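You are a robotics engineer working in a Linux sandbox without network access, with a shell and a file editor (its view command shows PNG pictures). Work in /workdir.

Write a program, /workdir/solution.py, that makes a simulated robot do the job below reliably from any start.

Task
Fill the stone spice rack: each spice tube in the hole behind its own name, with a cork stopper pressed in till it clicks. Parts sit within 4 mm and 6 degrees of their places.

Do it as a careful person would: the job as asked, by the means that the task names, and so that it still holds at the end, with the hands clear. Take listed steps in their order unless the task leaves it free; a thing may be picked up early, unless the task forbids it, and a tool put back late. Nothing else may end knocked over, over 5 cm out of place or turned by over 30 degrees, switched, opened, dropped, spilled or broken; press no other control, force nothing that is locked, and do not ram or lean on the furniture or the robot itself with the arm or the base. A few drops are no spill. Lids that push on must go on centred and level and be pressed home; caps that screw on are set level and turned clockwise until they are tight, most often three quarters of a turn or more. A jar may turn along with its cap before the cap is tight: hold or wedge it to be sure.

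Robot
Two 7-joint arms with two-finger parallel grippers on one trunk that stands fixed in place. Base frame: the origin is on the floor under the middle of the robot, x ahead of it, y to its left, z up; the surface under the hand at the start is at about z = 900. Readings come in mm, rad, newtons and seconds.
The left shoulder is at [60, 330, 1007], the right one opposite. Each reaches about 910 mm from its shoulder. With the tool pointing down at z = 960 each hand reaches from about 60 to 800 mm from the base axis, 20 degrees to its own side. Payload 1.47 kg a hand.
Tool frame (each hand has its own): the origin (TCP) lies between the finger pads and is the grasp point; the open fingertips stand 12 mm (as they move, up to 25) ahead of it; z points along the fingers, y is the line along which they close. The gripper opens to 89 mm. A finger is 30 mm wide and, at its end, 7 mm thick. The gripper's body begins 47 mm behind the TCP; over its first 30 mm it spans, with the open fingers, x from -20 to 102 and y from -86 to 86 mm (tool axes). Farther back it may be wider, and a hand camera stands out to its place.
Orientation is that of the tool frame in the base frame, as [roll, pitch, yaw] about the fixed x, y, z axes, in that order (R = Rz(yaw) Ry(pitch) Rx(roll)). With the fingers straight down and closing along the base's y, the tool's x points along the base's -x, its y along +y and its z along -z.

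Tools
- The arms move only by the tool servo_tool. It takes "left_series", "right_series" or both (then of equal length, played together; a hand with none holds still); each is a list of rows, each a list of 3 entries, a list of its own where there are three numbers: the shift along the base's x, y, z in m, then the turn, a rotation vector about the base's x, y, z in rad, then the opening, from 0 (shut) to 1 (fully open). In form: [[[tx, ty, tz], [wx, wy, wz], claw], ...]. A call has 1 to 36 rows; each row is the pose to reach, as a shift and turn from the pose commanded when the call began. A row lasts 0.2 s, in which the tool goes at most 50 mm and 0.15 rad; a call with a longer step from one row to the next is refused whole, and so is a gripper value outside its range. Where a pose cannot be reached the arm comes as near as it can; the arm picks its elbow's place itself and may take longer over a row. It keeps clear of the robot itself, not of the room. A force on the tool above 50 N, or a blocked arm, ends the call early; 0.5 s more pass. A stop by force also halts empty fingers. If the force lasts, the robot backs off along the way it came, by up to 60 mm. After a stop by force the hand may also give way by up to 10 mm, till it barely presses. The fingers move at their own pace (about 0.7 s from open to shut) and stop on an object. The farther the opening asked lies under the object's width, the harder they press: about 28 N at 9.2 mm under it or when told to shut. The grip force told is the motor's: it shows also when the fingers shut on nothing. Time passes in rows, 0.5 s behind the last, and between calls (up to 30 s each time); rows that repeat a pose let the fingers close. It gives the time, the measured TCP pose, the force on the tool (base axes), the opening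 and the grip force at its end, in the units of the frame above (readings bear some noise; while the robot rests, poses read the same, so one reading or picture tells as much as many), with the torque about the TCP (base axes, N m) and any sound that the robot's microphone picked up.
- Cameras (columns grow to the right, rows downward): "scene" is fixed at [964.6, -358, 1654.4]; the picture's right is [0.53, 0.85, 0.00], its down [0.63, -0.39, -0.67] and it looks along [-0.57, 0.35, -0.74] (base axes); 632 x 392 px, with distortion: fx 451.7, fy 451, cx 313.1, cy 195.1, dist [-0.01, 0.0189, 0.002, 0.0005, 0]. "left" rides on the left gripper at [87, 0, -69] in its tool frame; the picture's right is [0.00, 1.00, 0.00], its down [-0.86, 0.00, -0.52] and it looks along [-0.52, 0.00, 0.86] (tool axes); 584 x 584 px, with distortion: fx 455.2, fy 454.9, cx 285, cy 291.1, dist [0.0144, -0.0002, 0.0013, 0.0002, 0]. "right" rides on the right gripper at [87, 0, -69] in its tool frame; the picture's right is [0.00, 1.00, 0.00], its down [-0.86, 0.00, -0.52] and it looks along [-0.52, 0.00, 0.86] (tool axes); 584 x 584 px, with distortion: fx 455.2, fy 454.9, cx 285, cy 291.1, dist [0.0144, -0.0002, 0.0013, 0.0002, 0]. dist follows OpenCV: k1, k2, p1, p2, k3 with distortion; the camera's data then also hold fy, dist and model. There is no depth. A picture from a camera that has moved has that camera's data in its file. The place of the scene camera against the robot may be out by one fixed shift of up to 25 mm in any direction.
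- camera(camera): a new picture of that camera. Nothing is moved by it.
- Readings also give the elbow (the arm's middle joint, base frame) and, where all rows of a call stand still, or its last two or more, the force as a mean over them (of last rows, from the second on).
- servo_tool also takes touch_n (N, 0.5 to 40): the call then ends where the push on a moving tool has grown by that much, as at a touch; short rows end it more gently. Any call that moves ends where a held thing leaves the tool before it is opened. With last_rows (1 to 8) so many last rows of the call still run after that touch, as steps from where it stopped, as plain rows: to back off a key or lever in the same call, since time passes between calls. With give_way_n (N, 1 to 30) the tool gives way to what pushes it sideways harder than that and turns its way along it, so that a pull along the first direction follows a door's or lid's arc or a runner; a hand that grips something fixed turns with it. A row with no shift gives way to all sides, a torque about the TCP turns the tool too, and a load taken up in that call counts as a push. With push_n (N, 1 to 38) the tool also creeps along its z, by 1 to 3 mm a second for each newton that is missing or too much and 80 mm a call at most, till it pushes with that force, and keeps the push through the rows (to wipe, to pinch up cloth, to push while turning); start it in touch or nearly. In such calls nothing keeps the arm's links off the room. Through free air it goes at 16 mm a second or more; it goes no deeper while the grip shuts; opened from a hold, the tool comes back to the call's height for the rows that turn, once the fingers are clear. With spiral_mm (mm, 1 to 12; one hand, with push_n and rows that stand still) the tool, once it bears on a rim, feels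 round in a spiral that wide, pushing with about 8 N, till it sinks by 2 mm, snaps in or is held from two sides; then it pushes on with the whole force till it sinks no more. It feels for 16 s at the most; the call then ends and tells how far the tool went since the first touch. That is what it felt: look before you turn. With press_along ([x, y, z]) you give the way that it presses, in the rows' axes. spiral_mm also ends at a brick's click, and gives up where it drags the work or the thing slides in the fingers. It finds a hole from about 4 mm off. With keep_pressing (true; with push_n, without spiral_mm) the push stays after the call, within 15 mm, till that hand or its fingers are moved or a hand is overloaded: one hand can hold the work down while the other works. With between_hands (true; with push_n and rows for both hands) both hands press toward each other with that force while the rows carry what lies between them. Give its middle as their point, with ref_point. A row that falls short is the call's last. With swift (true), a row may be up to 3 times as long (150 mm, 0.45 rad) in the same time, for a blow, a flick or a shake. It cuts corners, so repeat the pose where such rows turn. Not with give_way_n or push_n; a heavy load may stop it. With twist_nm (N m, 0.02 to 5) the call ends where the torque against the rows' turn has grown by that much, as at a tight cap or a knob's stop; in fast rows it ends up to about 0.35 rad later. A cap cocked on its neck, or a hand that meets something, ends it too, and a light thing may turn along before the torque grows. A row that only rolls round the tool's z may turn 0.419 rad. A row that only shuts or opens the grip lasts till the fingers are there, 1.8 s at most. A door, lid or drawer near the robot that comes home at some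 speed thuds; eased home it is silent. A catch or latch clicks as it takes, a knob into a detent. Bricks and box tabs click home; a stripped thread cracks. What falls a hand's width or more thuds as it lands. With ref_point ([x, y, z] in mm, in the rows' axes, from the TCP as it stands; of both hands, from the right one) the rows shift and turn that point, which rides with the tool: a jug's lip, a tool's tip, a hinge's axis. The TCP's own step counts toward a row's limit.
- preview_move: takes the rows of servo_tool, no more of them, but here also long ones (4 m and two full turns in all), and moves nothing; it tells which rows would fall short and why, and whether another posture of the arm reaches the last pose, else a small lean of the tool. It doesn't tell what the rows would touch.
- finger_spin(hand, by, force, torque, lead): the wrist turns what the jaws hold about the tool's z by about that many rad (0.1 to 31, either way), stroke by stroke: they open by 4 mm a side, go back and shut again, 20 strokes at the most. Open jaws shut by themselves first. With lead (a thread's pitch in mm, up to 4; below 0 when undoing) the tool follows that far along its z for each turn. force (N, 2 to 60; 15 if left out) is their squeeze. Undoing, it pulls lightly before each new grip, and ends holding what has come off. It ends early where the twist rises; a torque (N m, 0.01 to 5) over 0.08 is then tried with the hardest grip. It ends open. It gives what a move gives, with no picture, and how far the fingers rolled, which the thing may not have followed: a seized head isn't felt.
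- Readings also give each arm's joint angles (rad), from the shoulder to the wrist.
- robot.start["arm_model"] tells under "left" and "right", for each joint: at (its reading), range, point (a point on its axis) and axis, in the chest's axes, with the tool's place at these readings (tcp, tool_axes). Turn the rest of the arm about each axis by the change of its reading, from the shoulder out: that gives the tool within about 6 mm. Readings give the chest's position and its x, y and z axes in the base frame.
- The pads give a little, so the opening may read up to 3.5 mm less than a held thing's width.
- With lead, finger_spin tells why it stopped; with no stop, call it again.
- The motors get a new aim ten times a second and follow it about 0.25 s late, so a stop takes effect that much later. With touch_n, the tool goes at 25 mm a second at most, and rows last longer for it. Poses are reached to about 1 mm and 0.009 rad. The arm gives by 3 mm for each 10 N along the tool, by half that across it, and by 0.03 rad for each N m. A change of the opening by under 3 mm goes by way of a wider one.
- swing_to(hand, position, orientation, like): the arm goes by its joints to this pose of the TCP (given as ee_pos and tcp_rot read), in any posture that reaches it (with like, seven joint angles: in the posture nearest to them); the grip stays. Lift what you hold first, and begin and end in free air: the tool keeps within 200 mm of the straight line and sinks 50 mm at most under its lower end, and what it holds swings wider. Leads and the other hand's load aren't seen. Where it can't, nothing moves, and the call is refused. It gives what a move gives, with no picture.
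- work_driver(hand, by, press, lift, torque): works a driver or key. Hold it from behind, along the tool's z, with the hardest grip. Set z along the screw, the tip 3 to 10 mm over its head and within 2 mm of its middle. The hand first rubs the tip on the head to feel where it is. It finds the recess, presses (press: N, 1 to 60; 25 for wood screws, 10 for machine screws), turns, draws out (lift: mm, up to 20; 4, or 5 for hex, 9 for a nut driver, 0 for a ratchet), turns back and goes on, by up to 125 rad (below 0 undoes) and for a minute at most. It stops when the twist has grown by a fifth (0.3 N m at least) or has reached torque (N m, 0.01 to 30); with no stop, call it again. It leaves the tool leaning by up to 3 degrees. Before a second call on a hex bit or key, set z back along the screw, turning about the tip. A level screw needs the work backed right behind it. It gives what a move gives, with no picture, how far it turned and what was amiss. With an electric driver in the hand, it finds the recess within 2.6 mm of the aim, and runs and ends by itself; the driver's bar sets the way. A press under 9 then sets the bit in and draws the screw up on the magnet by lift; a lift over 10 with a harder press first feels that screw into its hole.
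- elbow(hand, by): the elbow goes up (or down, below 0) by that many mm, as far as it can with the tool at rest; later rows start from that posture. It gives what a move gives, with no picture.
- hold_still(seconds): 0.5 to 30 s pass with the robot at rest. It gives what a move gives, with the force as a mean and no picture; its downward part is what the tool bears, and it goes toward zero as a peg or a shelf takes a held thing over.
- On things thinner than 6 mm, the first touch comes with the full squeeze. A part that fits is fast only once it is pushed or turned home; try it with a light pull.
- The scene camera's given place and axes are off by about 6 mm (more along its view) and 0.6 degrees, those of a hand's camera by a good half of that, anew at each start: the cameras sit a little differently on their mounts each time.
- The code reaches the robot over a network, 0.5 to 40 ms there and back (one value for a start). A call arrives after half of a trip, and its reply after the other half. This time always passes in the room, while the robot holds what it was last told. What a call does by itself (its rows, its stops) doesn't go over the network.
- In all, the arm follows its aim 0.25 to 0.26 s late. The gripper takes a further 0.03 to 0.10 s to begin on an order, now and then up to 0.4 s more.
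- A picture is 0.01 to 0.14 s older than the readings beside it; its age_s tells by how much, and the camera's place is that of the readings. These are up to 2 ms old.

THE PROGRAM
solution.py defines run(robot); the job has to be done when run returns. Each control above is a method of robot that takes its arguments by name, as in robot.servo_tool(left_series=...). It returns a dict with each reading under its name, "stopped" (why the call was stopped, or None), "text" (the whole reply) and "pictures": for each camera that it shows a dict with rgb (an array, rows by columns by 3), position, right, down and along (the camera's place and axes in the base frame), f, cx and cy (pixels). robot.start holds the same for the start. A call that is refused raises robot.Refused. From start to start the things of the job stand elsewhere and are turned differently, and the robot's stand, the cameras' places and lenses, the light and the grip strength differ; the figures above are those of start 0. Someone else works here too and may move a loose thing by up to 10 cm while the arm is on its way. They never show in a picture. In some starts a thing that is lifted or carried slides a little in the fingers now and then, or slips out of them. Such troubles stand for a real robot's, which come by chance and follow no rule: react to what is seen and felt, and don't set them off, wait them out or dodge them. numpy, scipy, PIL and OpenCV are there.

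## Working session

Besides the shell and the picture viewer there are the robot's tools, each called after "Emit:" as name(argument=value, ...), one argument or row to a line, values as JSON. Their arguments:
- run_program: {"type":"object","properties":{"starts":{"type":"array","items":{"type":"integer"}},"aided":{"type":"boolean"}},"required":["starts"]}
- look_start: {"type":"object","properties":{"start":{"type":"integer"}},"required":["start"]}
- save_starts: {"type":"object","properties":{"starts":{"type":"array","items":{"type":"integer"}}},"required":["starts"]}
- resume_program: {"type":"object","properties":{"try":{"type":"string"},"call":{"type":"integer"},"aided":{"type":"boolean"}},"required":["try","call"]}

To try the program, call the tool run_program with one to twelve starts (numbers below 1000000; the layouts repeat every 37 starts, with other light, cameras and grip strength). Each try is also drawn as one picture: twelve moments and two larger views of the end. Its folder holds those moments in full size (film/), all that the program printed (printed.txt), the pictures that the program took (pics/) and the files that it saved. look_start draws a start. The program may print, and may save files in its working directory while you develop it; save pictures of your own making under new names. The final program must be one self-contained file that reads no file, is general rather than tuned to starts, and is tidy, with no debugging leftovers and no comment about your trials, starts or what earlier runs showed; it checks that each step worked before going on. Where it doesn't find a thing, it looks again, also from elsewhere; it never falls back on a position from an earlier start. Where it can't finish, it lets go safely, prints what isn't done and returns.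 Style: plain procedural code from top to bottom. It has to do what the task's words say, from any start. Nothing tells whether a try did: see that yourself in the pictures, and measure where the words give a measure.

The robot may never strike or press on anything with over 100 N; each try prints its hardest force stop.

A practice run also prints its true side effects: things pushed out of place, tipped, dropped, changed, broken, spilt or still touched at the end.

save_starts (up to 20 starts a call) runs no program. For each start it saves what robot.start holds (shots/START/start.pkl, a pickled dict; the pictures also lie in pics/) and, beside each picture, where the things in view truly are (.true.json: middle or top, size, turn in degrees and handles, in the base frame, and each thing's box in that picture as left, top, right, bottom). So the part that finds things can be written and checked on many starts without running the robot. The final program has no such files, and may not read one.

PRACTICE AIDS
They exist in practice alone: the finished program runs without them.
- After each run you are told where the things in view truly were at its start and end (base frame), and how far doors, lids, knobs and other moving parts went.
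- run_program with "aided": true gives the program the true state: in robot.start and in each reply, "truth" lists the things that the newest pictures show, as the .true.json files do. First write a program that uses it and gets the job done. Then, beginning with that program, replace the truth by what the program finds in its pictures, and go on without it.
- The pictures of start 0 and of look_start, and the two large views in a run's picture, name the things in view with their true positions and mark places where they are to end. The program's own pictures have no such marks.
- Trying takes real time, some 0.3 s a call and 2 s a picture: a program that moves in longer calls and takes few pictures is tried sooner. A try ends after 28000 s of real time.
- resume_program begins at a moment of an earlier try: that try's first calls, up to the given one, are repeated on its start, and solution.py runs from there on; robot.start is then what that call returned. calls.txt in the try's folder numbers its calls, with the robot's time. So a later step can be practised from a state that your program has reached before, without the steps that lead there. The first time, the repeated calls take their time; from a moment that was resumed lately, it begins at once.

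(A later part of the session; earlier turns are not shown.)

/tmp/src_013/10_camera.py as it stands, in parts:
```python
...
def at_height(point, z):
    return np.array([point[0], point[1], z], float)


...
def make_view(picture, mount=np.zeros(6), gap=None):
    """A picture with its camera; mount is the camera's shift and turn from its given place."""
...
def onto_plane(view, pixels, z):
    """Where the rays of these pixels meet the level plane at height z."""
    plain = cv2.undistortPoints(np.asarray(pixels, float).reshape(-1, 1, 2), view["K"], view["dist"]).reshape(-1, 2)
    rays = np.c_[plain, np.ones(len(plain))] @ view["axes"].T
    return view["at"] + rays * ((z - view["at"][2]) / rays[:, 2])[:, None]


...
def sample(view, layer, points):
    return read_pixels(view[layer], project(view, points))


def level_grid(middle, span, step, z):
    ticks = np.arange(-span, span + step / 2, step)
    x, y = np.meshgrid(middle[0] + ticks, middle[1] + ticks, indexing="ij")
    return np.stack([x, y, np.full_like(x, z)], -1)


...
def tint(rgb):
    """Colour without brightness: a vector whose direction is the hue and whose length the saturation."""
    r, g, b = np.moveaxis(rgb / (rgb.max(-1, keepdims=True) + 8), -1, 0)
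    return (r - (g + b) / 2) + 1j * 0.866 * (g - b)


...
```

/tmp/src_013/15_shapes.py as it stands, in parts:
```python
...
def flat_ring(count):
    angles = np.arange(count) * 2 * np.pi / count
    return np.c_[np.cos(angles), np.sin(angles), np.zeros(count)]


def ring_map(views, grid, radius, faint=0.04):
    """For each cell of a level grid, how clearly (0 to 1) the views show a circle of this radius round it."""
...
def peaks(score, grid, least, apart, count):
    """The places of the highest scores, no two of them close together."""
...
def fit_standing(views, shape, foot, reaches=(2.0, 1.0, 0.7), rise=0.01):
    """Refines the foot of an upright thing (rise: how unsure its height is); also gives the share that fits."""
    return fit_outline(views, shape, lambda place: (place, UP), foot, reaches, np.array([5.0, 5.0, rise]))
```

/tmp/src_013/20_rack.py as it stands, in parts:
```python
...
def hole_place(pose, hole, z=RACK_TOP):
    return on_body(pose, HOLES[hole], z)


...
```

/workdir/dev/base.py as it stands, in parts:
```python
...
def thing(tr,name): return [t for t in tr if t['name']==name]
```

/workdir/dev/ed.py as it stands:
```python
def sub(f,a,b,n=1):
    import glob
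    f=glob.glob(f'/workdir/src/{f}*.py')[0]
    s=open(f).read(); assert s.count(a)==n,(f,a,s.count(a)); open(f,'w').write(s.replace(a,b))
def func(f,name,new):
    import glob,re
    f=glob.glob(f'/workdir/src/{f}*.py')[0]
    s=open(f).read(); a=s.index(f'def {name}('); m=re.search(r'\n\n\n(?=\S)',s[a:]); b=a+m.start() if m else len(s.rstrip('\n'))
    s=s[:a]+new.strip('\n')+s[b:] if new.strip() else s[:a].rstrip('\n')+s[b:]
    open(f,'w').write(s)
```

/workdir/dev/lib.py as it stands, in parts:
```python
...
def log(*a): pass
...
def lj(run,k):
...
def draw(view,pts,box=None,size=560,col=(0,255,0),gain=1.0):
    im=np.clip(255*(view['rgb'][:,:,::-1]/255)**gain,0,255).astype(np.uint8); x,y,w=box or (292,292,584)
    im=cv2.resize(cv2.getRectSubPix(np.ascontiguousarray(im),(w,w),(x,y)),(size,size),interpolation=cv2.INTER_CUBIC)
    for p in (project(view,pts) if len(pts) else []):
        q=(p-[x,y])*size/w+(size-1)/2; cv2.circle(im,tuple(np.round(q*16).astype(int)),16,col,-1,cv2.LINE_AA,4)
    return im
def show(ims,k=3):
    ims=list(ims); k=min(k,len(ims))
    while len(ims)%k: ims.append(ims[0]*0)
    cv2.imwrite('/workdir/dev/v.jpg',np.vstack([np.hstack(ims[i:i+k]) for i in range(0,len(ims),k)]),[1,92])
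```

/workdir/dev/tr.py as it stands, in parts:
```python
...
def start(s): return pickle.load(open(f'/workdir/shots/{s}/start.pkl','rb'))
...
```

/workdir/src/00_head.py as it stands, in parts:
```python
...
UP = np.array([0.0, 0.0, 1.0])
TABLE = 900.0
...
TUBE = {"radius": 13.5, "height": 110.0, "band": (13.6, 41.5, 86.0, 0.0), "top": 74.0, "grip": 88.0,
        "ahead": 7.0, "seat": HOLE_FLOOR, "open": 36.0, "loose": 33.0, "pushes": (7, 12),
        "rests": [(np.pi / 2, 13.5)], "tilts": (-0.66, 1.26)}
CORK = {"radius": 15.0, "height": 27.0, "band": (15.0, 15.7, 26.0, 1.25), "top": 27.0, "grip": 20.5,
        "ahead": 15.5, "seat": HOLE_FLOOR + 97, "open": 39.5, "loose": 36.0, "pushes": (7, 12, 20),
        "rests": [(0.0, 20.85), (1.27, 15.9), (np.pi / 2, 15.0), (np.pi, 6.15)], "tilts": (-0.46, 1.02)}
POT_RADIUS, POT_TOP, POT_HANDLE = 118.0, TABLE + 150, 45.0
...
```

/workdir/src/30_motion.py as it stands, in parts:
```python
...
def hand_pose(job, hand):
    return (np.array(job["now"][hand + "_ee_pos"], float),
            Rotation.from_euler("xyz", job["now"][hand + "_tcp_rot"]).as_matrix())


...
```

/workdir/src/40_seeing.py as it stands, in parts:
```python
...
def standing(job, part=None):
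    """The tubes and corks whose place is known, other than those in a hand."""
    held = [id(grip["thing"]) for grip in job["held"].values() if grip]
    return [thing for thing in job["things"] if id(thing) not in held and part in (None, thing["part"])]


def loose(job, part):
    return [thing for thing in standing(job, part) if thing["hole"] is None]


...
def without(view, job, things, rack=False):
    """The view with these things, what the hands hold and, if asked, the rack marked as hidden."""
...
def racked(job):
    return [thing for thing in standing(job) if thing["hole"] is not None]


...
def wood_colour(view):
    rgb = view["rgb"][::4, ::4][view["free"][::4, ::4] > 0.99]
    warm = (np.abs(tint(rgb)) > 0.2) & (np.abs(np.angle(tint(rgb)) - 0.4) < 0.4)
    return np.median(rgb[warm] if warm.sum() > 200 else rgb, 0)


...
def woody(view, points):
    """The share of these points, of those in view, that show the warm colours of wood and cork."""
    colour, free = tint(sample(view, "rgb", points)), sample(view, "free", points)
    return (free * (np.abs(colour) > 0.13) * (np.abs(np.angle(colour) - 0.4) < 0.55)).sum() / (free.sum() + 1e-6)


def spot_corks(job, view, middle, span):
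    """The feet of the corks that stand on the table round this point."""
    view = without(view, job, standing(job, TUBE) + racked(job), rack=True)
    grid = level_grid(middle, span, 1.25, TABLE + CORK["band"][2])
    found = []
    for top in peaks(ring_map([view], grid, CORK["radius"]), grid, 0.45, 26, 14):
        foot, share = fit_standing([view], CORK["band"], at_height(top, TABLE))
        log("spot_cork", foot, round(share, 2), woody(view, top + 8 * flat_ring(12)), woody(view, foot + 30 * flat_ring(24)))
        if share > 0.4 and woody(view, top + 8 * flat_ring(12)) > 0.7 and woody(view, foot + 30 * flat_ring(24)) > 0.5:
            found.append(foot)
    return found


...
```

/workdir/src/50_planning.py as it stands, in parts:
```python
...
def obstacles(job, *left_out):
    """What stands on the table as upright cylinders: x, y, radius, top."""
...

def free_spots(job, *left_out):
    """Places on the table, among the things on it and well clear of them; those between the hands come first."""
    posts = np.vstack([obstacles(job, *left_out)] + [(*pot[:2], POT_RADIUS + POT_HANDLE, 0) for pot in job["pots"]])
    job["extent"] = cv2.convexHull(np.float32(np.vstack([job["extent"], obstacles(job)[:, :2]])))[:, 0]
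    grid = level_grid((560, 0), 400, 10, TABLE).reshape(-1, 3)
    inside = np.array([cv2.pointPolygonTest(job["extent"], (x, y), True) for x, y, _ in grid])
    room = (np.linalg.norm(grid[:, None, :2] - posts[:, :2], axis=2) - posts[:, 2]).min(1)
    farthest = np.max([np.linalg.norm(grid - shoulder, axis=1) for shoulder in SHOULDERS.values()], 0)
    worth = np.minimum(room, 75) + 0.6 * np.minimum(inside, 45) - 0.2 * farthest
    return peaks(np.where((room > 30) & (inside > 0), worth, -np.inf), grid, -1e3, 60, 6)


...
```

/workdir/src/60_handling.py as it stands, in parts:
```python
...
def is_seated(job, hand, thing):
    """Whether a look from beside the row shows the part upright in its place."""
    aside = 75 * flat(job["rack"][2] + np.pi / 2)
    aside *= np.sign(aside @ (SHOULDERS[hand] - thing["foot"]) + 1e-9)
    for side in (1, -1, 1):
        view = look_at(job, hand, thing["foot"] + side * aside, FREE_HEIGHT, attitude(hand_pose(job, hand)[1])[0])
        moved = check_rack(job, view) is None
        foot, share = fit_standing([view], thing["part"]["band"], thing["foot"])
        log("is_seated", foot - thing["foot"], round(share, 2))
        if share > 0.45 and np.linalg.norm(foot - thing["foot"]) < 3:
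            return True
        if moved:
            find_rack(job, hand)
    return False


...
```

```bash
cd /workdir; cat dev/lib.py | head -40; ls shots | head -50 | tr '\n' ' '; ls shots/0 shots/0/pics; python - <<'E'
import cv2,glob,numpy as np
fs=sorted(glob.glob('/workdir/shots/*/pics/000_scene.png'),key=lambda f:int(f.split('/')[3]))
ims=[]
for f in fs[:37]:
    im=cv2.resize(cv2.imread(f),(253,157),interpolation=cv2.INTER_AREA); cv2.putText(im,f.split('/')[3],(3,14),0,0.5,(0,255,255),1); ims.append(im)
while len(ims)%6: ims.append(ims[0]*0)
cv2.imwrite('dev/v.jpg',np.vstack([np.hstack(ims[i:i+6]) for i in range(0,len(ims),6)]))
E
```

```text
import glob,pickle,json,time
for f in sorted(glob.glob('/workdir/src/*.py')): exec(compile(open(f).read(),f,'exec'))
np.set_printoptions(suppress=True,precision=2,linewidth=200)
def ld(run,n,mount=np.zeros(6)):
    r,st=pickle.load(open(f'/workdir/runs/{run}/{n}.pkl','rb')); cam=list(r['pictures'])[0]
    v=make_view(r['pictures'][cam],mount,st.get(cam+'_finger_gap')); v['truth']=r.get('truth',[]); v['st']=st; return v
def tru(v,name): return [t for t in v['truth'] if name in t['name']]
def log(*a): pass
def log_truth(*a): pass
def lj(run,k):
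    import os
    d=glob.glob(f'/workdir/runs/{run}*')[0]
    job=pickle.load(open(f'{d}/j{k:03d}.pkl','rb'))
    for t in job['things']: t['part']=TUBE if t['part']['height']>50 else CORK
    for h in job['held'].values():
        if h: h['part']=h['thing']['part']
    fs=sorted((f for f in glob.glob(f'{d}/pics/*.png') if not os.path.basename(f).startswith('000')),key=lambda f:int(os.path.basename(f).split('_')[0]))
    pic={**job['pic'],'rgb':cv2.imread(fs[k-1])[:,:,::-1]}; hand=job['hand']
    return job,hand,make_view(pic,job['mount'][hand],finger_gap(job,hand))
def draw(view,pts,box=None,size=560,col=(0,255,0),gain=1.0):
    im=np.clip(255*(view['rgb'][:,:,::-1]/255)**gain,0,255).astype(np.uint8); x,y,w=box or (292,292,584)
    im=cv2.resize(cv2.getRectSubPix(np.ascontiguousarray(im),(w,w),(x,y)),(size,size),interpolation=cv2.INTER_CUBIC)
    for p in (project(view,pts) if len(pts) else []):
        q=(p-[x,y])*size/w+(size-1)/2; cv2.circle(im,tuple(np.round(q*16).astype(int)),16,col,-1,cv2.LINE_AA,4)
    return im
def show(ims,k=3):
    ims=list(ims); k=min(k,len(ims))
    while len(ims)%k: ims.append(ims[0]*0)
    cv2.imwrite('/workdir/dev/v.jpg',np.vstack([np.hstack(ims[i:i+k]) for i in range(0,len(ims),k)]),[1,92])
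0 1 10 11 12 13 14 15 16 17 18 19 2 20 21 22 23 24 25 26 27 28 29 3 30 31 32 33 34 35 36 4 5 6 7 8 9 shots/0:
pics
start.pkl

shots/0/pics:
000_left.json
000_left.png
000_left.true.json
000_right.json
000_right.png
000_right.true.json
000_scene.json
000_scene.png
000_scene.true.json
```

View /workdir/dev/v.jpg

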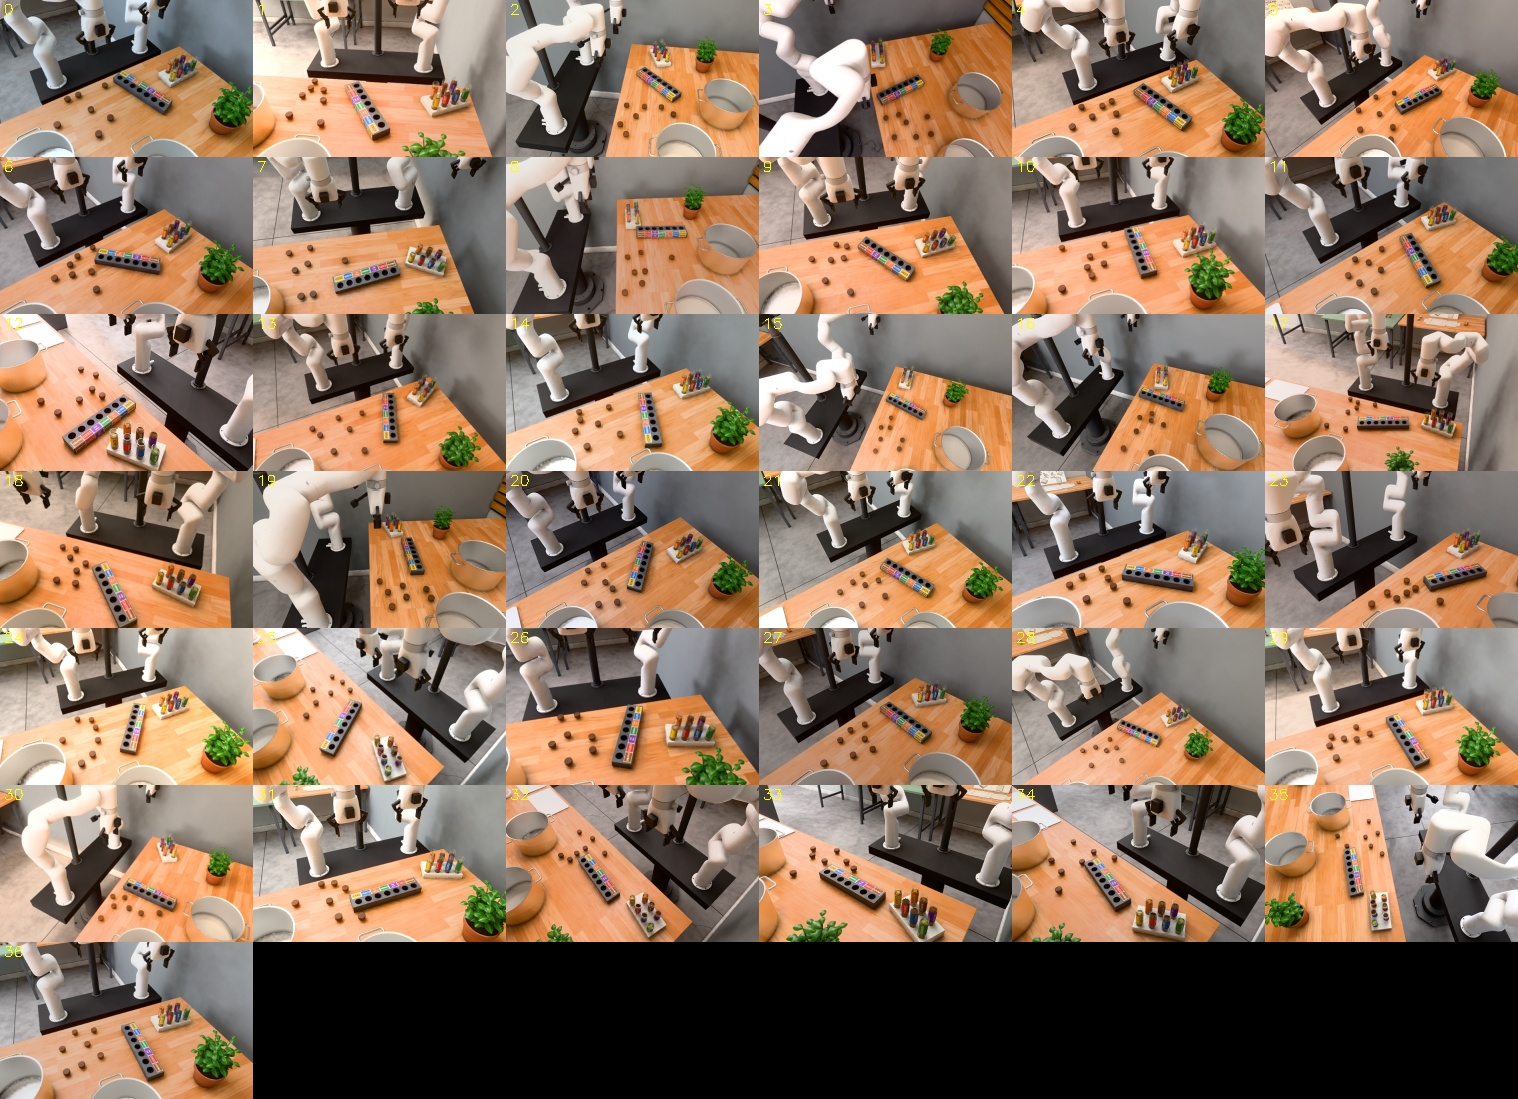

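```bash
cd /workdir; sed -n 1422,1471p runs/015_start104/log.txt | grep -n "PIC\|spot_cork\|^plan\|TRUTH cork\|pot " | cut -c1-140; python - <<'E'
exec(open('dev/lib.py').read())
ims=[]
for k in (146,):
    job,hand,view=lj('015_start104',k)
    print([c['foot'] for c in loose(job,CORK)],job['pots'],job['lying'])
    c=[c['foot'] for c in loose(job,CORK)][0]
for k in (143,144,145,146):
    job,hand,view=lj('015_start104',k)
    ims.append(draw(view,c+27*UP+22*flat_ring(24),size=380))
show(ims,4)
E
```

```text
5:  PIC 141 right cpu 159
15:  PIC 142 right cpu 160
16:spot_cork [ 382.13 -251.65  900.  ] 0.49 0.0 0.6153846
20:  PIC 143 right cpu 161
21:spot_cork [ 476.57 -225.    900.  ] 0.6 0.99999994 0.99999994
27:  PIC 144 right cpu 161
28:spot_cork [553.23 200.35 900.  ] 0.34 0.16666666 0.3333333
29:spot_cork [614.71 210.91 900.  ] 0.38 0.24999999 0.37499997
35:  PIC 145 right cpu 161
36:spot_cork [ 900.87 -589.79  900.  ] 0.51 0.99999994 0.62499994
37:TRUTH cork [ 900.87 -589.79  900.  ] [ 176.87 -411.79] 
39:plan [12.91, 0.96, -0.31, 'cork', 'right', None]
48:  PIC 146 right cpu 163
[array([ 900.87, -589.79,  900.  ])] [array([ 725. , -562.5,  900. ]), array([ 965. , -227.5,  900. ])] {None: [array([ 472.56, -229.4 ,  911.8 ]), array([ 480.64, -219.97,  915.65])]}
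```

View /workdir/dev/v.jpg

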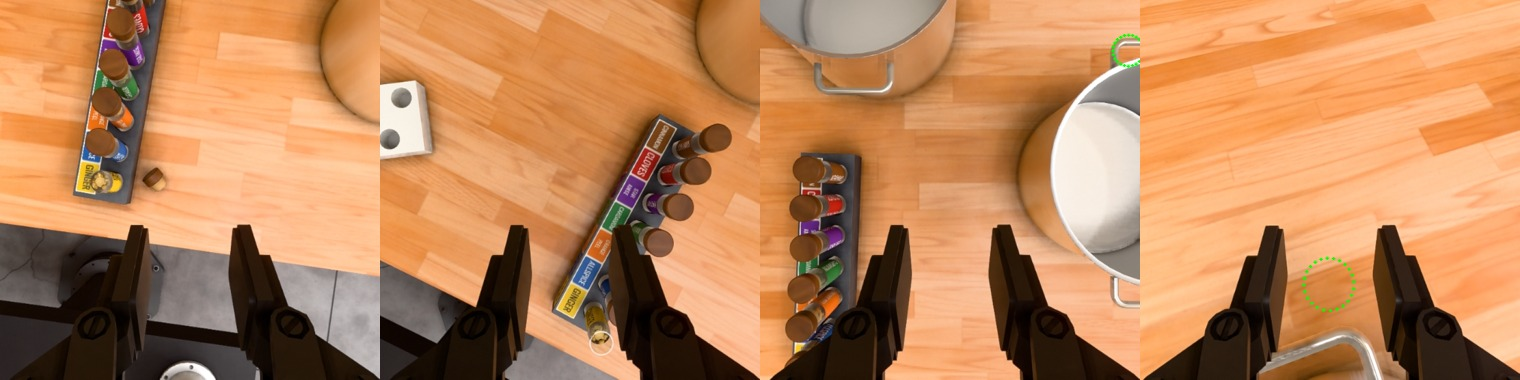

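```bash
cd /workdir; for r in runs/015_*; do echo == $r; grep -B5 "SETBACK a part is no longer\|SETBACK the fingers" $r/log.txt | grep "refit\|PIC\|SETBACK the\|is_that" | cut -c1-80 | tr '\n' ';'; echo; done; cat > dev/t34.py <<'E'
exec(open('dev/lib.py').read())
import re,sys
rows=[]
for run in sorted(glob.glob('runs/01[2-5]_*')):
    name=run.split('/')[1]; pic=0; lst={}
    for l in open(run+'/log.txt'):
        if l.startswith('  PIC'): pic=int(l.split()[1])
        m=re.match(r'spot_cork \[(.*?)\] (\S+) (\S+) (\S+)',l)
        if m and float(m[2])>0.4 and float(m[3])>0.7 and float(m[4])>0.5: lst.setdefault(pic,[]).append((np.array(m[1].split(),float),float(m[2])))
    for pic in list(lst)[:3]+list(lst)[3::4]:
        try: job,hand,view=lj(name,pic)
        except Exception as e: continue
        T=[t for t in job['truth'] if 'stopper' in t['name']]
        if not T: continue
        for foot,share in lst[pic]:
            t=min(T,key=lambda t:np.linalg.norm(foot[:2]-t['centre'][:2])); d=np.linalg.norm(foot[:2]-t['centre'][:2])
            top=np.median(sample(view,'rgb',foot+27*UP+8*flat_ring(12)),0); w=wood_colour(view)
            ring=sample(view,'rgb',foot+32*flat_ring(24)); 
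            rows.append((d<6,t['tilt'],share,*(top/w),top[0]/np.percentile(ring[:,0],70),name,pic,d,foot))
pickle.dump(rows,open('/tmp/t34.pkl','wb'))
g=np.array([r[2:7] for r in rows if r[0] and r[1]<5]); print(len(g)); print(np.percentile(g,[0,1,5,50,95,99,100],axis=0))
for r in rows:
    if not(r[0] and r[1]<5): print(r[0],r[1],np.round(r[2:7],2),r[7:9],round(r[9]),r[10][:2].round())
E
python dev/t34.py | head -70
```

```text
== runs/015_start100
  PIC 128 left cpu 192;refit None [ 0.96 -0.69 -0.  ] 0.52;SETBACK the fingers did not close on the part;  PIC 181 left cpu 331;refit None [ 1.92 -7.93 -0.  ] 0.52;
== runs/015_start103

== runs/015_start104
  PIC 125 left cpu 131;refit None [-1.56 -1.61  0.  ] 0.2;  PIC 146 right cpu 163;refit None [ 1.   -0.77  0.  ] 0.13;
== runs/015_start109

== runs/015_start111
  PIC 87 left cpu 99;refit None [-1.77  0.18  0.  ] 0.27;  PIC 121 left cpu 154;refit cloves [0. 0. 0.] 0.0;  PIC 134 right cpu 181;refit None [-0.47  0.76  0.  ] 0.0;  PIC 213 right cpu 368;refit None [1.18 2.6  0.  ] 0.52;
== runs/015_start4
refit None [ 0.01 -0.   -0.  ] 0.86;  PIC 65 right cpu 49;refit None [-1.88  0.63 -0.  ] 0.1;
552
[[0.44 0.41 0.35 0.18 0.39]
 [0.53 0.42 0.36 0.2  0.42]
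 [0.64 0.44 0.37 0.23 0.44]
 [0.81 0.52 0.47 0.43 0.5 ]
 [0.92 0.62 0.62 0.77 0.6 ]
 [0.95 0.66 0.66 0.85 0.65]
 [0.99 0.68 0.67 0.9  0.67]]
False 0 [0.61 0.25 0.2  0.12 0.25] ('012_start1', 18) 7 [ 719. -153.]
False 0 [0.5  0.48 0.4  0.21 0.48] ('012_start1', 67) 13 [ 705. -284.]
False 0 [0.82 0.79 0.71 0.65 0.79] ('012_start2', 16) 20 [ 586. -254.]
False 0 [0.74 1.   1.04 1.03 1.  ] ('012_start2', 16) 47 [ 679. -245.]
False 0 [0.85 1.   1.16 1.37 1.  ] ('012_start2', 16) 62 [ 546. -326.]
False 0 [0.74 1.   0.98 0.94 1.  ] ('012_start2', 16) 40 [ 744. -287.]
False 0 [0.81 1.   1.19 1.48 1.  ] ('012_start2', 16) 40 [ 471. -389.]
False 0 [0.75 1.   1.14 1.34 1.  ] ('012_start2', 16) 25 [ 509. -443.]
False 0 [0.79 0.52 0.44 0.45 0.52] ('012_start2', 17) 6 [ 485. -258.]
False 0 [0.79 1.   1.09 1.2  1.  ] ('012_start2', 17) 62 [ 546. -326.]
False 0 [0.82 0.95 0.81 0.72 0.95] ('012_start2', 17) 20 [ 586. -253.]
False 0 [0.82 1.   1.07 1.21 1.  ] ('012_start2', 17) 40 [ 471. -389.]
False 0 [0.86 1.   0.94 0.86 1.  ] ('012_start2', 17) 47 [ 679. -245.]
False 0 [0.56 1.   0.88 0.74 1.  ] ('012_start2', 17) 36 [ 738. -286.]
False 0 [0.8  1.   1.03 1.1  1.  ] ('012_start2', 17) 25 [ 510. -443.]
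False 0 [0.96 0.   0.   0.    nan] ('012_start2', 59) 25 [ 509. -442.]
False 0 [0.92 0.1  0.07 0.03 0.69] ('012_start2', 59) 62 [ 546. -326.]
False 0 [0.64 0.   0.   0.    nan] ('012_start2', 59) 40 [ 474. -390.]
False 0 [0.93 0.   0.   0.    nan] ('012_start2', 65) 62 [ 545. -326.]
False 0 [0.92 0.   0.   0.    nan] ('012_start2', 65) 20 [ 586. -254.]
False 0 [0.46 0.   0.   0.    nan] ('012_start2', 65) 52 [ 675. -248.]
False 0 [0.88 0.67 0.68 0.82 0.69] ('012_start2', 89) 20 [ 586. -253.]
False 0 [0.5  1.01 1.4  1.94 1.  ] ('012_start21', 18) 274 [539. -16.]
False 0 [0.58 0.16 0.12 0.01 0.16] ('012_start22', 62) 10 [ 634. -256.]
False 0 [0.66 0.4  0.3  0.12 0.44] ('012_start22', 68) 13 [ 527. -412.]
False 0 [0.69 0.72 0.99 1.47 1.09] ('012_start3', 20) 48 [ 614. -210.]
False 0 [0.67 1.   1.28 1.09 1.45] ('012_start3', 20) 71 [ 699. -215.]
False 0 [0.67 0.2  0.22 0.32 0.33] ('012_start3', 20) 158 [ 717. -118.]
False 0 [0.68 0.17 0.11 0.02 0.17] ('012_start3', 20) 86 [ 586. -120.]
False 0 [0.88 0.92 1.02 1.28 1.03] ('012_start3', 20) 23 [ 497. -183.]
False 0 [0.81 1.   1.06 1.13 1.  ] ('012_start3', 20) 112 [556. -67.]
False 0 [0.81 0.   0.   0.    nan] ('012_start3', 21) 24 [ 497. -183.]
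False 0 [0.71 0.45 0.52 0.23 1.05] ('012_start3', 21) 71 [ 698. -215.]
False 0 [0.68 0.   0.   0.    nan] ('012_start3', 21) 112 [556. -67.]
False 0 [0.73 0.   0.   0.   0.  ] ('012_start3', 21) 85 [ 586. -121.]
False 0 [0.79 0.   0.   0.    nan] ('012_start3', 21) 112 [478. -68.]
False 0 [0.77 0.   0.   0.   0.  ] ('012_start3', 21) 48 [ 614. -210.]
False 0 [0.7  0.4  0.59 0.62 0.83] ('012_start3', 21) 152 [ 706. -126.]
False 0 [0.95 1.01 1.09 1.33 0.99] ('012_start3', 57) 112 [557. -67.]
False 0 [0.77 1.02 1.15 1.47 1.  ] ('012_start3', 57) 86 [ 587. -121.]
False 0 [0.73 0.   0.   0.   0.  ] ('012_start3', 57) 24 [ 497. -183.]
False 0 [0.61 0.99 1.01 1.15 0.99] ('012_start3', 57) 57 [ 615. -200.]
False 0 [0.54 0.56 0.79 1.23 0.55] ('012_start3', 57) 108 [487. -69.]
False 0 [0.89 0.   0.   0.    nan] ('012_start3', 63) 111 [479. -68.]
False 0 [0.9 0.  0.  0.  0. ] ('012_start3', 63) 86 [ 587. -121.]
False 0 [0.81 0.   0.   0.    nan] ('012_start3', 63) 23 [ 498. -183.]
False 0 [0.85 0.14 0.13 0.07 0.44] ('012_start3', 87) 70 [ 699. -215.]
False 0 [0.76 1.04 1.07 1.16 1.01] ('012_start3', 87) 118 [ 615. -210.]
False 0 [0.62 0.16 0.11 0.   0.16] ('012_start33', 20) 14 [ 764. -385.]
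False 0 [0.51 0.5  0.41 0.21 0.45] ('012_start33', 61) 13 [ 595. -482.]
False 0 [0.7  0.48 0.4  0.26 0.49] ('012_start5', 20) 10 [489. -56.]
False 0 [0.72 0.35 0.28 0.02 0.36] ('012_start5', 63) 13 [ 430. -280.]
False 0 [0.43 0.49 0.49 0.61 0.48] ('012_start6', 53) 7 [ 515. -326.]
False 0 [0.51 0.39 0.31 0.14 0.47] ('012_start6', 59) 12 [ 429. -273.]
False 0 [0.62 0.53 0.47 0.36 0.56] ('012_start6', 80) 10 [ 437. -115.]
False 0 [0.58 0.5  0.4  0.2  0.5 ] ('013_start40', 18) 7 [ 710. -122.]
False 0 [0.52 0.41 0.33 0.06 0.41] ('013_start40', 19) 25 [581. -72.]
False 0 [0.58 0.29 0.2  0.01 0.29] ('013_start40', 19) 16 [ 628. -202.]
False 180 [0.52 0.51 0.46 0.24 0.5 ] ('013_start46', 22) 14 [ 414. -123.]
False 0 [0.7  0.37 0.26 0.03 0.36] ('013_start46', 22) 13 [ 410. -213.]
False 0 [0.48 0.5  0.38 0.13 0.5 ] ('013_start50', 19) 17 [ 523. -309.]
False 0 [0.57 0.38 0.29 0.18 0.36] ('013_start57', 17) 9 [ 499. -126.]/workdir/dev/t34.py:19: RuntimeWarning: invalid value encountered in scalar divide
  rows.append((d<6,t['tilt'],share,*(top/w),top[0]/np.percentile(ring[:,0],70),name,pic,d,foot))
```

```bash
cd /workdir; sed -i "s|d=glob.glob(f'/workdir/runs/{run}\*')\[0\]|d=sorted(glob.glob(f'/workdir/runs/{run}*'))[0]|" dev/lib.py; cat dev/ed.py; python - <<'E'
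exec(open('dev/lib.py').read())
ims=[]
for run,k in (('015_start100',128),('015_start100',181),('015_start111',87),('015_start111',121),('015_start111',134),('015_start111',213),('015_start4',65),('015_start104',125)):
    job,hand,view=lj(run,k)
    c=job['trying'][0]
    print(run,k,c, hand_pose(job,hand)[0])
    ims.append(draw(view,c+27*UP+22*flat_ring(24),size=350))
show(ims,4)
E
```

```text
def sub(f,a,b,n=1):
    import glob
    f=glob.glob(f'/workdir/src/{f}*.py')[0]
    s=open(f).read(); assert s.count(a)==n,(f,a,s.count(a)); open(f,'w').write(s.replace(a,b))
def func(f,name,new):
    import glob,re
    f=glob.glob(f'/workdir/src/{f}*.py')[0]
    s=open(f).read(); a=s.index(f'def {name}('); m=re.search(r'\n\n\n(?=\S)',s[a:]); b=a+m.start() if m else len(s.rstrip('\n'))
    s=s[:a]+new.strip('\n')+s[b:] if new.strip() else s[:a].rstrip('\n')+s[b:]
    open(f,'w').write(s)
015_start100 128 [ 402.69 -226.96  900.  ] [ 397.8 -222.5 1083.6]
015_start100 181 [ 394.82 -224.84  900.  ] [ 395.1 -219.7 1084. ]
015_start111 87 [ 390.6  -133.57  900.  ] [ 384.  -133.3 1085.1]
015_start111 121 [440.11  37.03 908.  ] [ 438.9   38.  1058.6]
015_start111 134 [ 561.45 -541.55  900.  ] [ 555.8 -538.1 1084.6]
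015_start111 213 [ 513.38 -128.23  900.  ] [ 511.4 -131.  1085.9]
015_start4 65 [ 489.67 -292.46  900.  ] [ 483.6 -291.8  989.6]
015_start104 125 [832.44 350.03 900.  ] [ 825.3  349.7 1083.3]
```

View /workdir/dev/v.jpg

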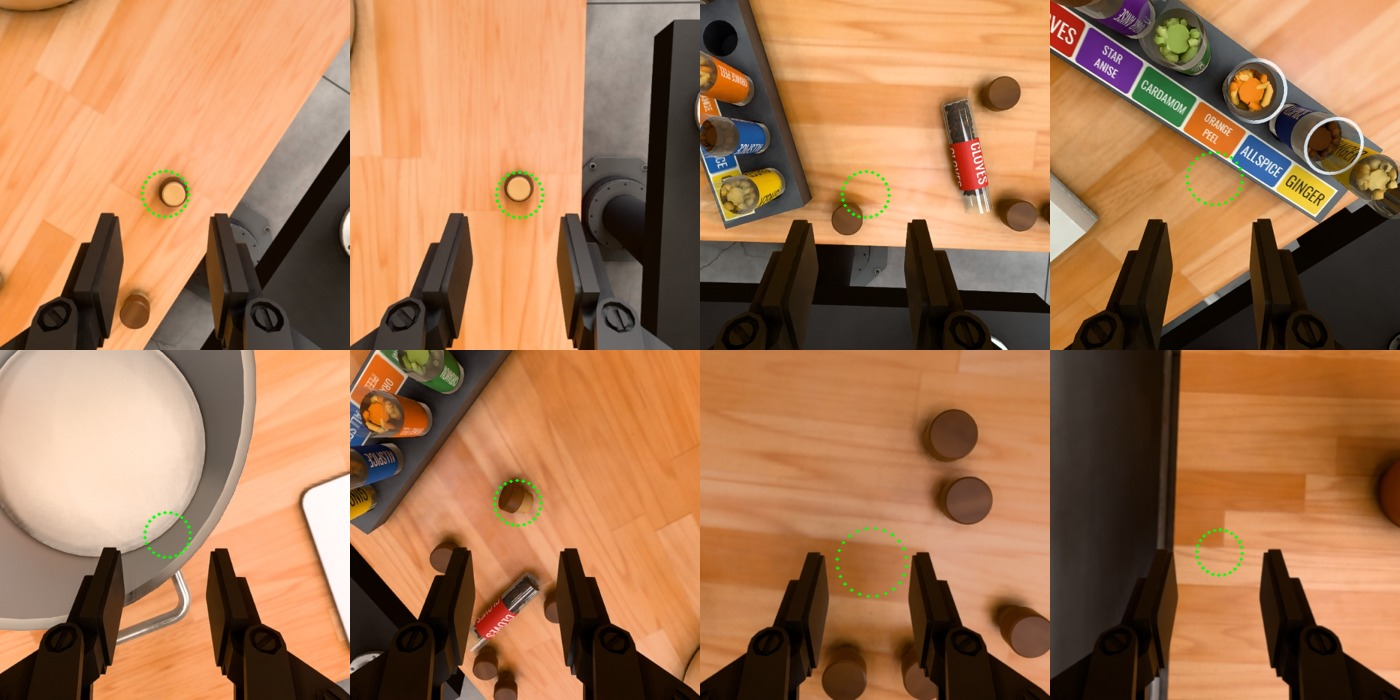

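```bash
cd /workdir; cp -r src /tmp/src_015; python - <<'E'
exec(open('dev/ed.py').read())
sub('60','if share > 0.45 and np.linalg.norm(foot - thing["foot"]) < 3:','if share > 0.6 and np.linalg.norm(foot - thing["foot"]) < 3:')
func('40','spot_corks','''
def looks_like_cork(view, foot):
    """Whether the view shows a dark brown top here, with the table round it."""
    top = foot + CORK["height"] * UP + 8 * flat_ring(12)
    shade = np.median(sample(view, "rgb", top)[:, 0]) / wood_colour(view)[0]
    log("looks_like_cork", foot, round(shade, 2), woody(view, top), woody(view, foot + 30 * flat_ring(24)))
    return 0.3 < shade < 0.8 and woody(view, top) > 0.7 and woody(view, foot + 30 * flat_ring(24)) > 0.5


def spot_corks(job, view, middle, span):
    """The feet of the corks that stand on the table round this point."""
    view = without(view, job, standing(job, TUBE) + racked(job), rack=True)
    grid = level_grid(middle, span, 1.25, TABLE + CORK["band"][2])
    fits = [fit_standing([view], CORK["band"], at_height(top, TABLE))
            for top in peaks(ring_map([view], grid, CORK["radius"]), grid, 0.45, 26, 14)]
    return [foot for foot, share in fits if share > 0.4 and looks_like_cork(view, foot)
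            and all(np.linalg.norm(foot - pot) > POT_RADIUS for pot in job["pots"])]
''')
sub('50','''def free_spots(job, *left_out):
    """Places on the table, among the things on it and well clear of them; those between the hands come first."""
    posts = np.vstack([obstacles(job, *left_out)] + [(*pot[:2], POT_RADIUS + POT_HANDLE, 0) for pot in job["pots"]])
    job["extent"] = cv2.convexHull(np.float32(np.vstack([job["extent"], obstacles(job)[:, :2]])))[:, 0]
    grid = level_grid((560, 0), 400, 10, TABLE).reshape(-1, 3)
    inside = np.array([cv2.pointPolygonTest(job["extent"], (x, y), True) for x, y, _ in grid])
''','''def depth_inside(job, places):
    """How far these places lie inside the part of the table on which the things of the job have been seen."""
    job["extent"] = cv2.convexHull(np.float32(np.vstack([job["extent"], obstacles(job)[:, :2]])))[:, 0]
    return np.array([cv2.pointPolygonTest(job["extent"], (x, y), True) for x, y, _ in places])


def free_spots(job, *left_out):
    """Places on the table, among the things on it and well clear of them; those between the hands come first."""
    posts = np.vstack([obstacles(job, *left_out)] + [(*pot[:2], POT_RADIUS + POT_HANDLE, 0) for pot in job["pots"]])
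    grid = level_grid((560, 0), 400, 10, TABLE).reshape(-1, 3)
    inside = depth_inside(job, grid)
''')
E
grep -n "extent" src/*.py; sed -n 1229,1242p runs/015_start100/log.txt | cut -c1-150
```

```text
src/50_planning.py:148:    job["extent"] = cv2.convexHull(np.float32(np.vstack([job["extent"], obstacles(job)[:, :2]])))[:, 0]
src/50_planning.py:149:    return np.array([cv2.pointPolygonTest(job["extent"], (x, y), True) for x, y, _ in places])
src/70_job.py:75:           "lying": {}, "sockets": [], "pots": [], "extent": np.zeros((0, 2)), "trying": None, "balked": []}
  #747 t965.4 servo l  [ 704.2  378.5 1239.2] [ 4.2 31. ] F [-0.4, -1.2, -0.4] g 0.0 el [ 187  340 1275] q [-0.1  0.3 -0.   1.1  0.   1.2 -0. ] 
  #748 t966.9 servo l  [ 704.8  378.1 1239.6] [ 4.1 31.1] F [0.3, 0.7, 0.6] g 0.0 el [ 194  338 1274] q [-0.1  0.3 -0.   1.1  0.   1.2 -0. ] 
  PIC 119 left cpu 176
spot_strays [[   0.61  832.5   330.      5.5     1.27  915.9 ]
 [   0.57  987.5   547.5     1.57    1.27  915.9 ]
 [   0.5   877.5   352.5     4.71    1.27  915.9 ]
 [   0.63  967.5   147.5     2.09    1.27  915.9 ]
 [   0.61 1012.5   267.5     2.36    1.57  915.  ]
 [   0.6  1020.    167.5     2.62    1.27  915.9 ]]
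  #750 t975.6 servo l  [ 741.7  357.  1179.4] [ 2.9 31. ] F [0.7, -0.2, -0.8] g 0.0 el [ 210  334 1262] q [-0.   0.3 -0.   1.2  0.   1.1  0. ] 
  #751 t976.5 servo l  [ 773.4  342.  1126.6] [ 0.8 31.5] F [-3.0, 1.6, 4.7] g 0.0 el [ 230  334 1250] q [-0.   0.4  0.   1.2  0.   0.9 -0. ] 
  #752 t977.5 servo l  [ 794.4  332.3 1089. ] [-0.2 30.8] F [-2.7, 1.4, 0.5] g 0.0 el [ 254  332 1234] q [-0.   0.5  0.   1.2 -0.   0.9 -0. ] 
  #753 t978.2 servo l  [ 794.6  331.2 1088.5] [-0.3 30.8] F [-2.7, 1.6, 2.4] g 0.0 el [ 254  332 1234] q [-0.   0.5  0.   1.2 -0.   0.9 -0. ] 
  PIC 120 left cpu 184
```

```bash
cd /workdir; cat > dev/t35.py <<'E'
exec(open('dev/lib.py').read())
ims=[]
out=[]
for s in range(37):
    st=pickle.load(open(f'shots/{s}/start.pkl','rb')); v=make_view(st['pictures']['scene'])
    c=tint(v['rgb']); g=np.uint8((np.abs(c)>0.25)&(np.abs(np.angle(c)-1.6)<0.5))
    g=cv2.morphologyEx(g,cv2.MORPH_CLOSE,np.ones((7,7))); n,lab,stt,cen=cv2.connectedComponentsWithStats(g)
    k=1+np.argmax(stt[1:,4]); x,y,w,h,a=stt[k]
    if a<600 or x<2 or y<2 or x+w>630 or y+h>390: continue
    T=json.load(open(f'shots/{s}/pics/000_scene.true.json')); T=T if isinstance(T,list) else T['things']
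    tubes=np.array([t['centre'] for t in T if t['name'].endswith('tube')]); rack=[t for t in T if 'rack' in t['name']][0]
    # fit an ellipsoid's centre at z=1060
    p=onto_plane(v,[cen[k]],1060)[0]; r=w/2*((p-v['at'])@v['axes'][:,2])/v['K'][0,0]; rv=h/2*((p-v['at'])@v['axes'][:,2])/v['K'][0,0]
    holes=np.array([hole_place((*rack['centre'][:2],np.radians(rack['yaw'])),k) for k in (0,6)])
    print(s,p[:2].round(),round(r),round(rv),'tube gap',np.linalg.norm(tubes[:,:2]-p[:2],axis=1).min().round() if len(tubes) else None,'hole gap',np.linalg.norm(holes[:,:2]-p[:2],axis=1).min().round())
    if s in (2,3,8,15,16,19,30,28):
        pts=np.vstack([at_height(p,z)+50*flat_ring(16) for z in (900,1000,1100,1200)])
        ims.append(draw(v,pts,box=(cen[k][0],cen[k][1]+10,160),size=320,col=(255,0,255)))
show(ims,4)
E
python dev/t35.py
```

```text
2 [946. 192.] 78 85 tube gap 239.0 hole gap 377.0
3 [947. 310.] 77 89 tube gap 395.0 hole gap 270.0
5 [892. 274.] 93 82 tube gap 270.0 hole gap 244.0
6 [892. 157.] 90 88 tube gap 241.0 hole gap 248.0
8 [973. 131.] 80 87 tube gap 404.0 hole gap 233.0
10 [930. 108.] 89 88 tube gap 230.0 hole gap 254.0
13 [946. 136.] 89 87 tube gap 355.0 hole gap 280.0
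14 [886. 275.] 93 91 tube gap 310.0 hole gap 308.0
15 [989. 249.] 83 87 tube gap 338.0 hole gap 271.0
16 [1024.  297.] 88 87 tube gap 374.0 hole gap 330.0
19 [881. 238.] 83 84 tube gap 318.0 hole gap 296.0
20 [944. 318.] 92 87 tube gap 248.0 hole gap 424.0
21 [948. 117.] 91 87 tube gap 379.0 hole gap 247.0
24 [951. 158.] 96 90 tube gap 335.0 hole gap 400.0
27 [942. 170.] 88 83 tube gap 265.0 hole gap 230.0
28 [948. 197.] 85 84 tube gap 251.0 hole gap 246.0
29 [884. 152.] 90 88 tube gap 357.0 hole gap 224.0
30 [898. 193.] 81 85 tube gap 286.0 hole gap 409.0
36 [875. 226.] 96 91 tube gap 293.0 hole gap 242.0
```

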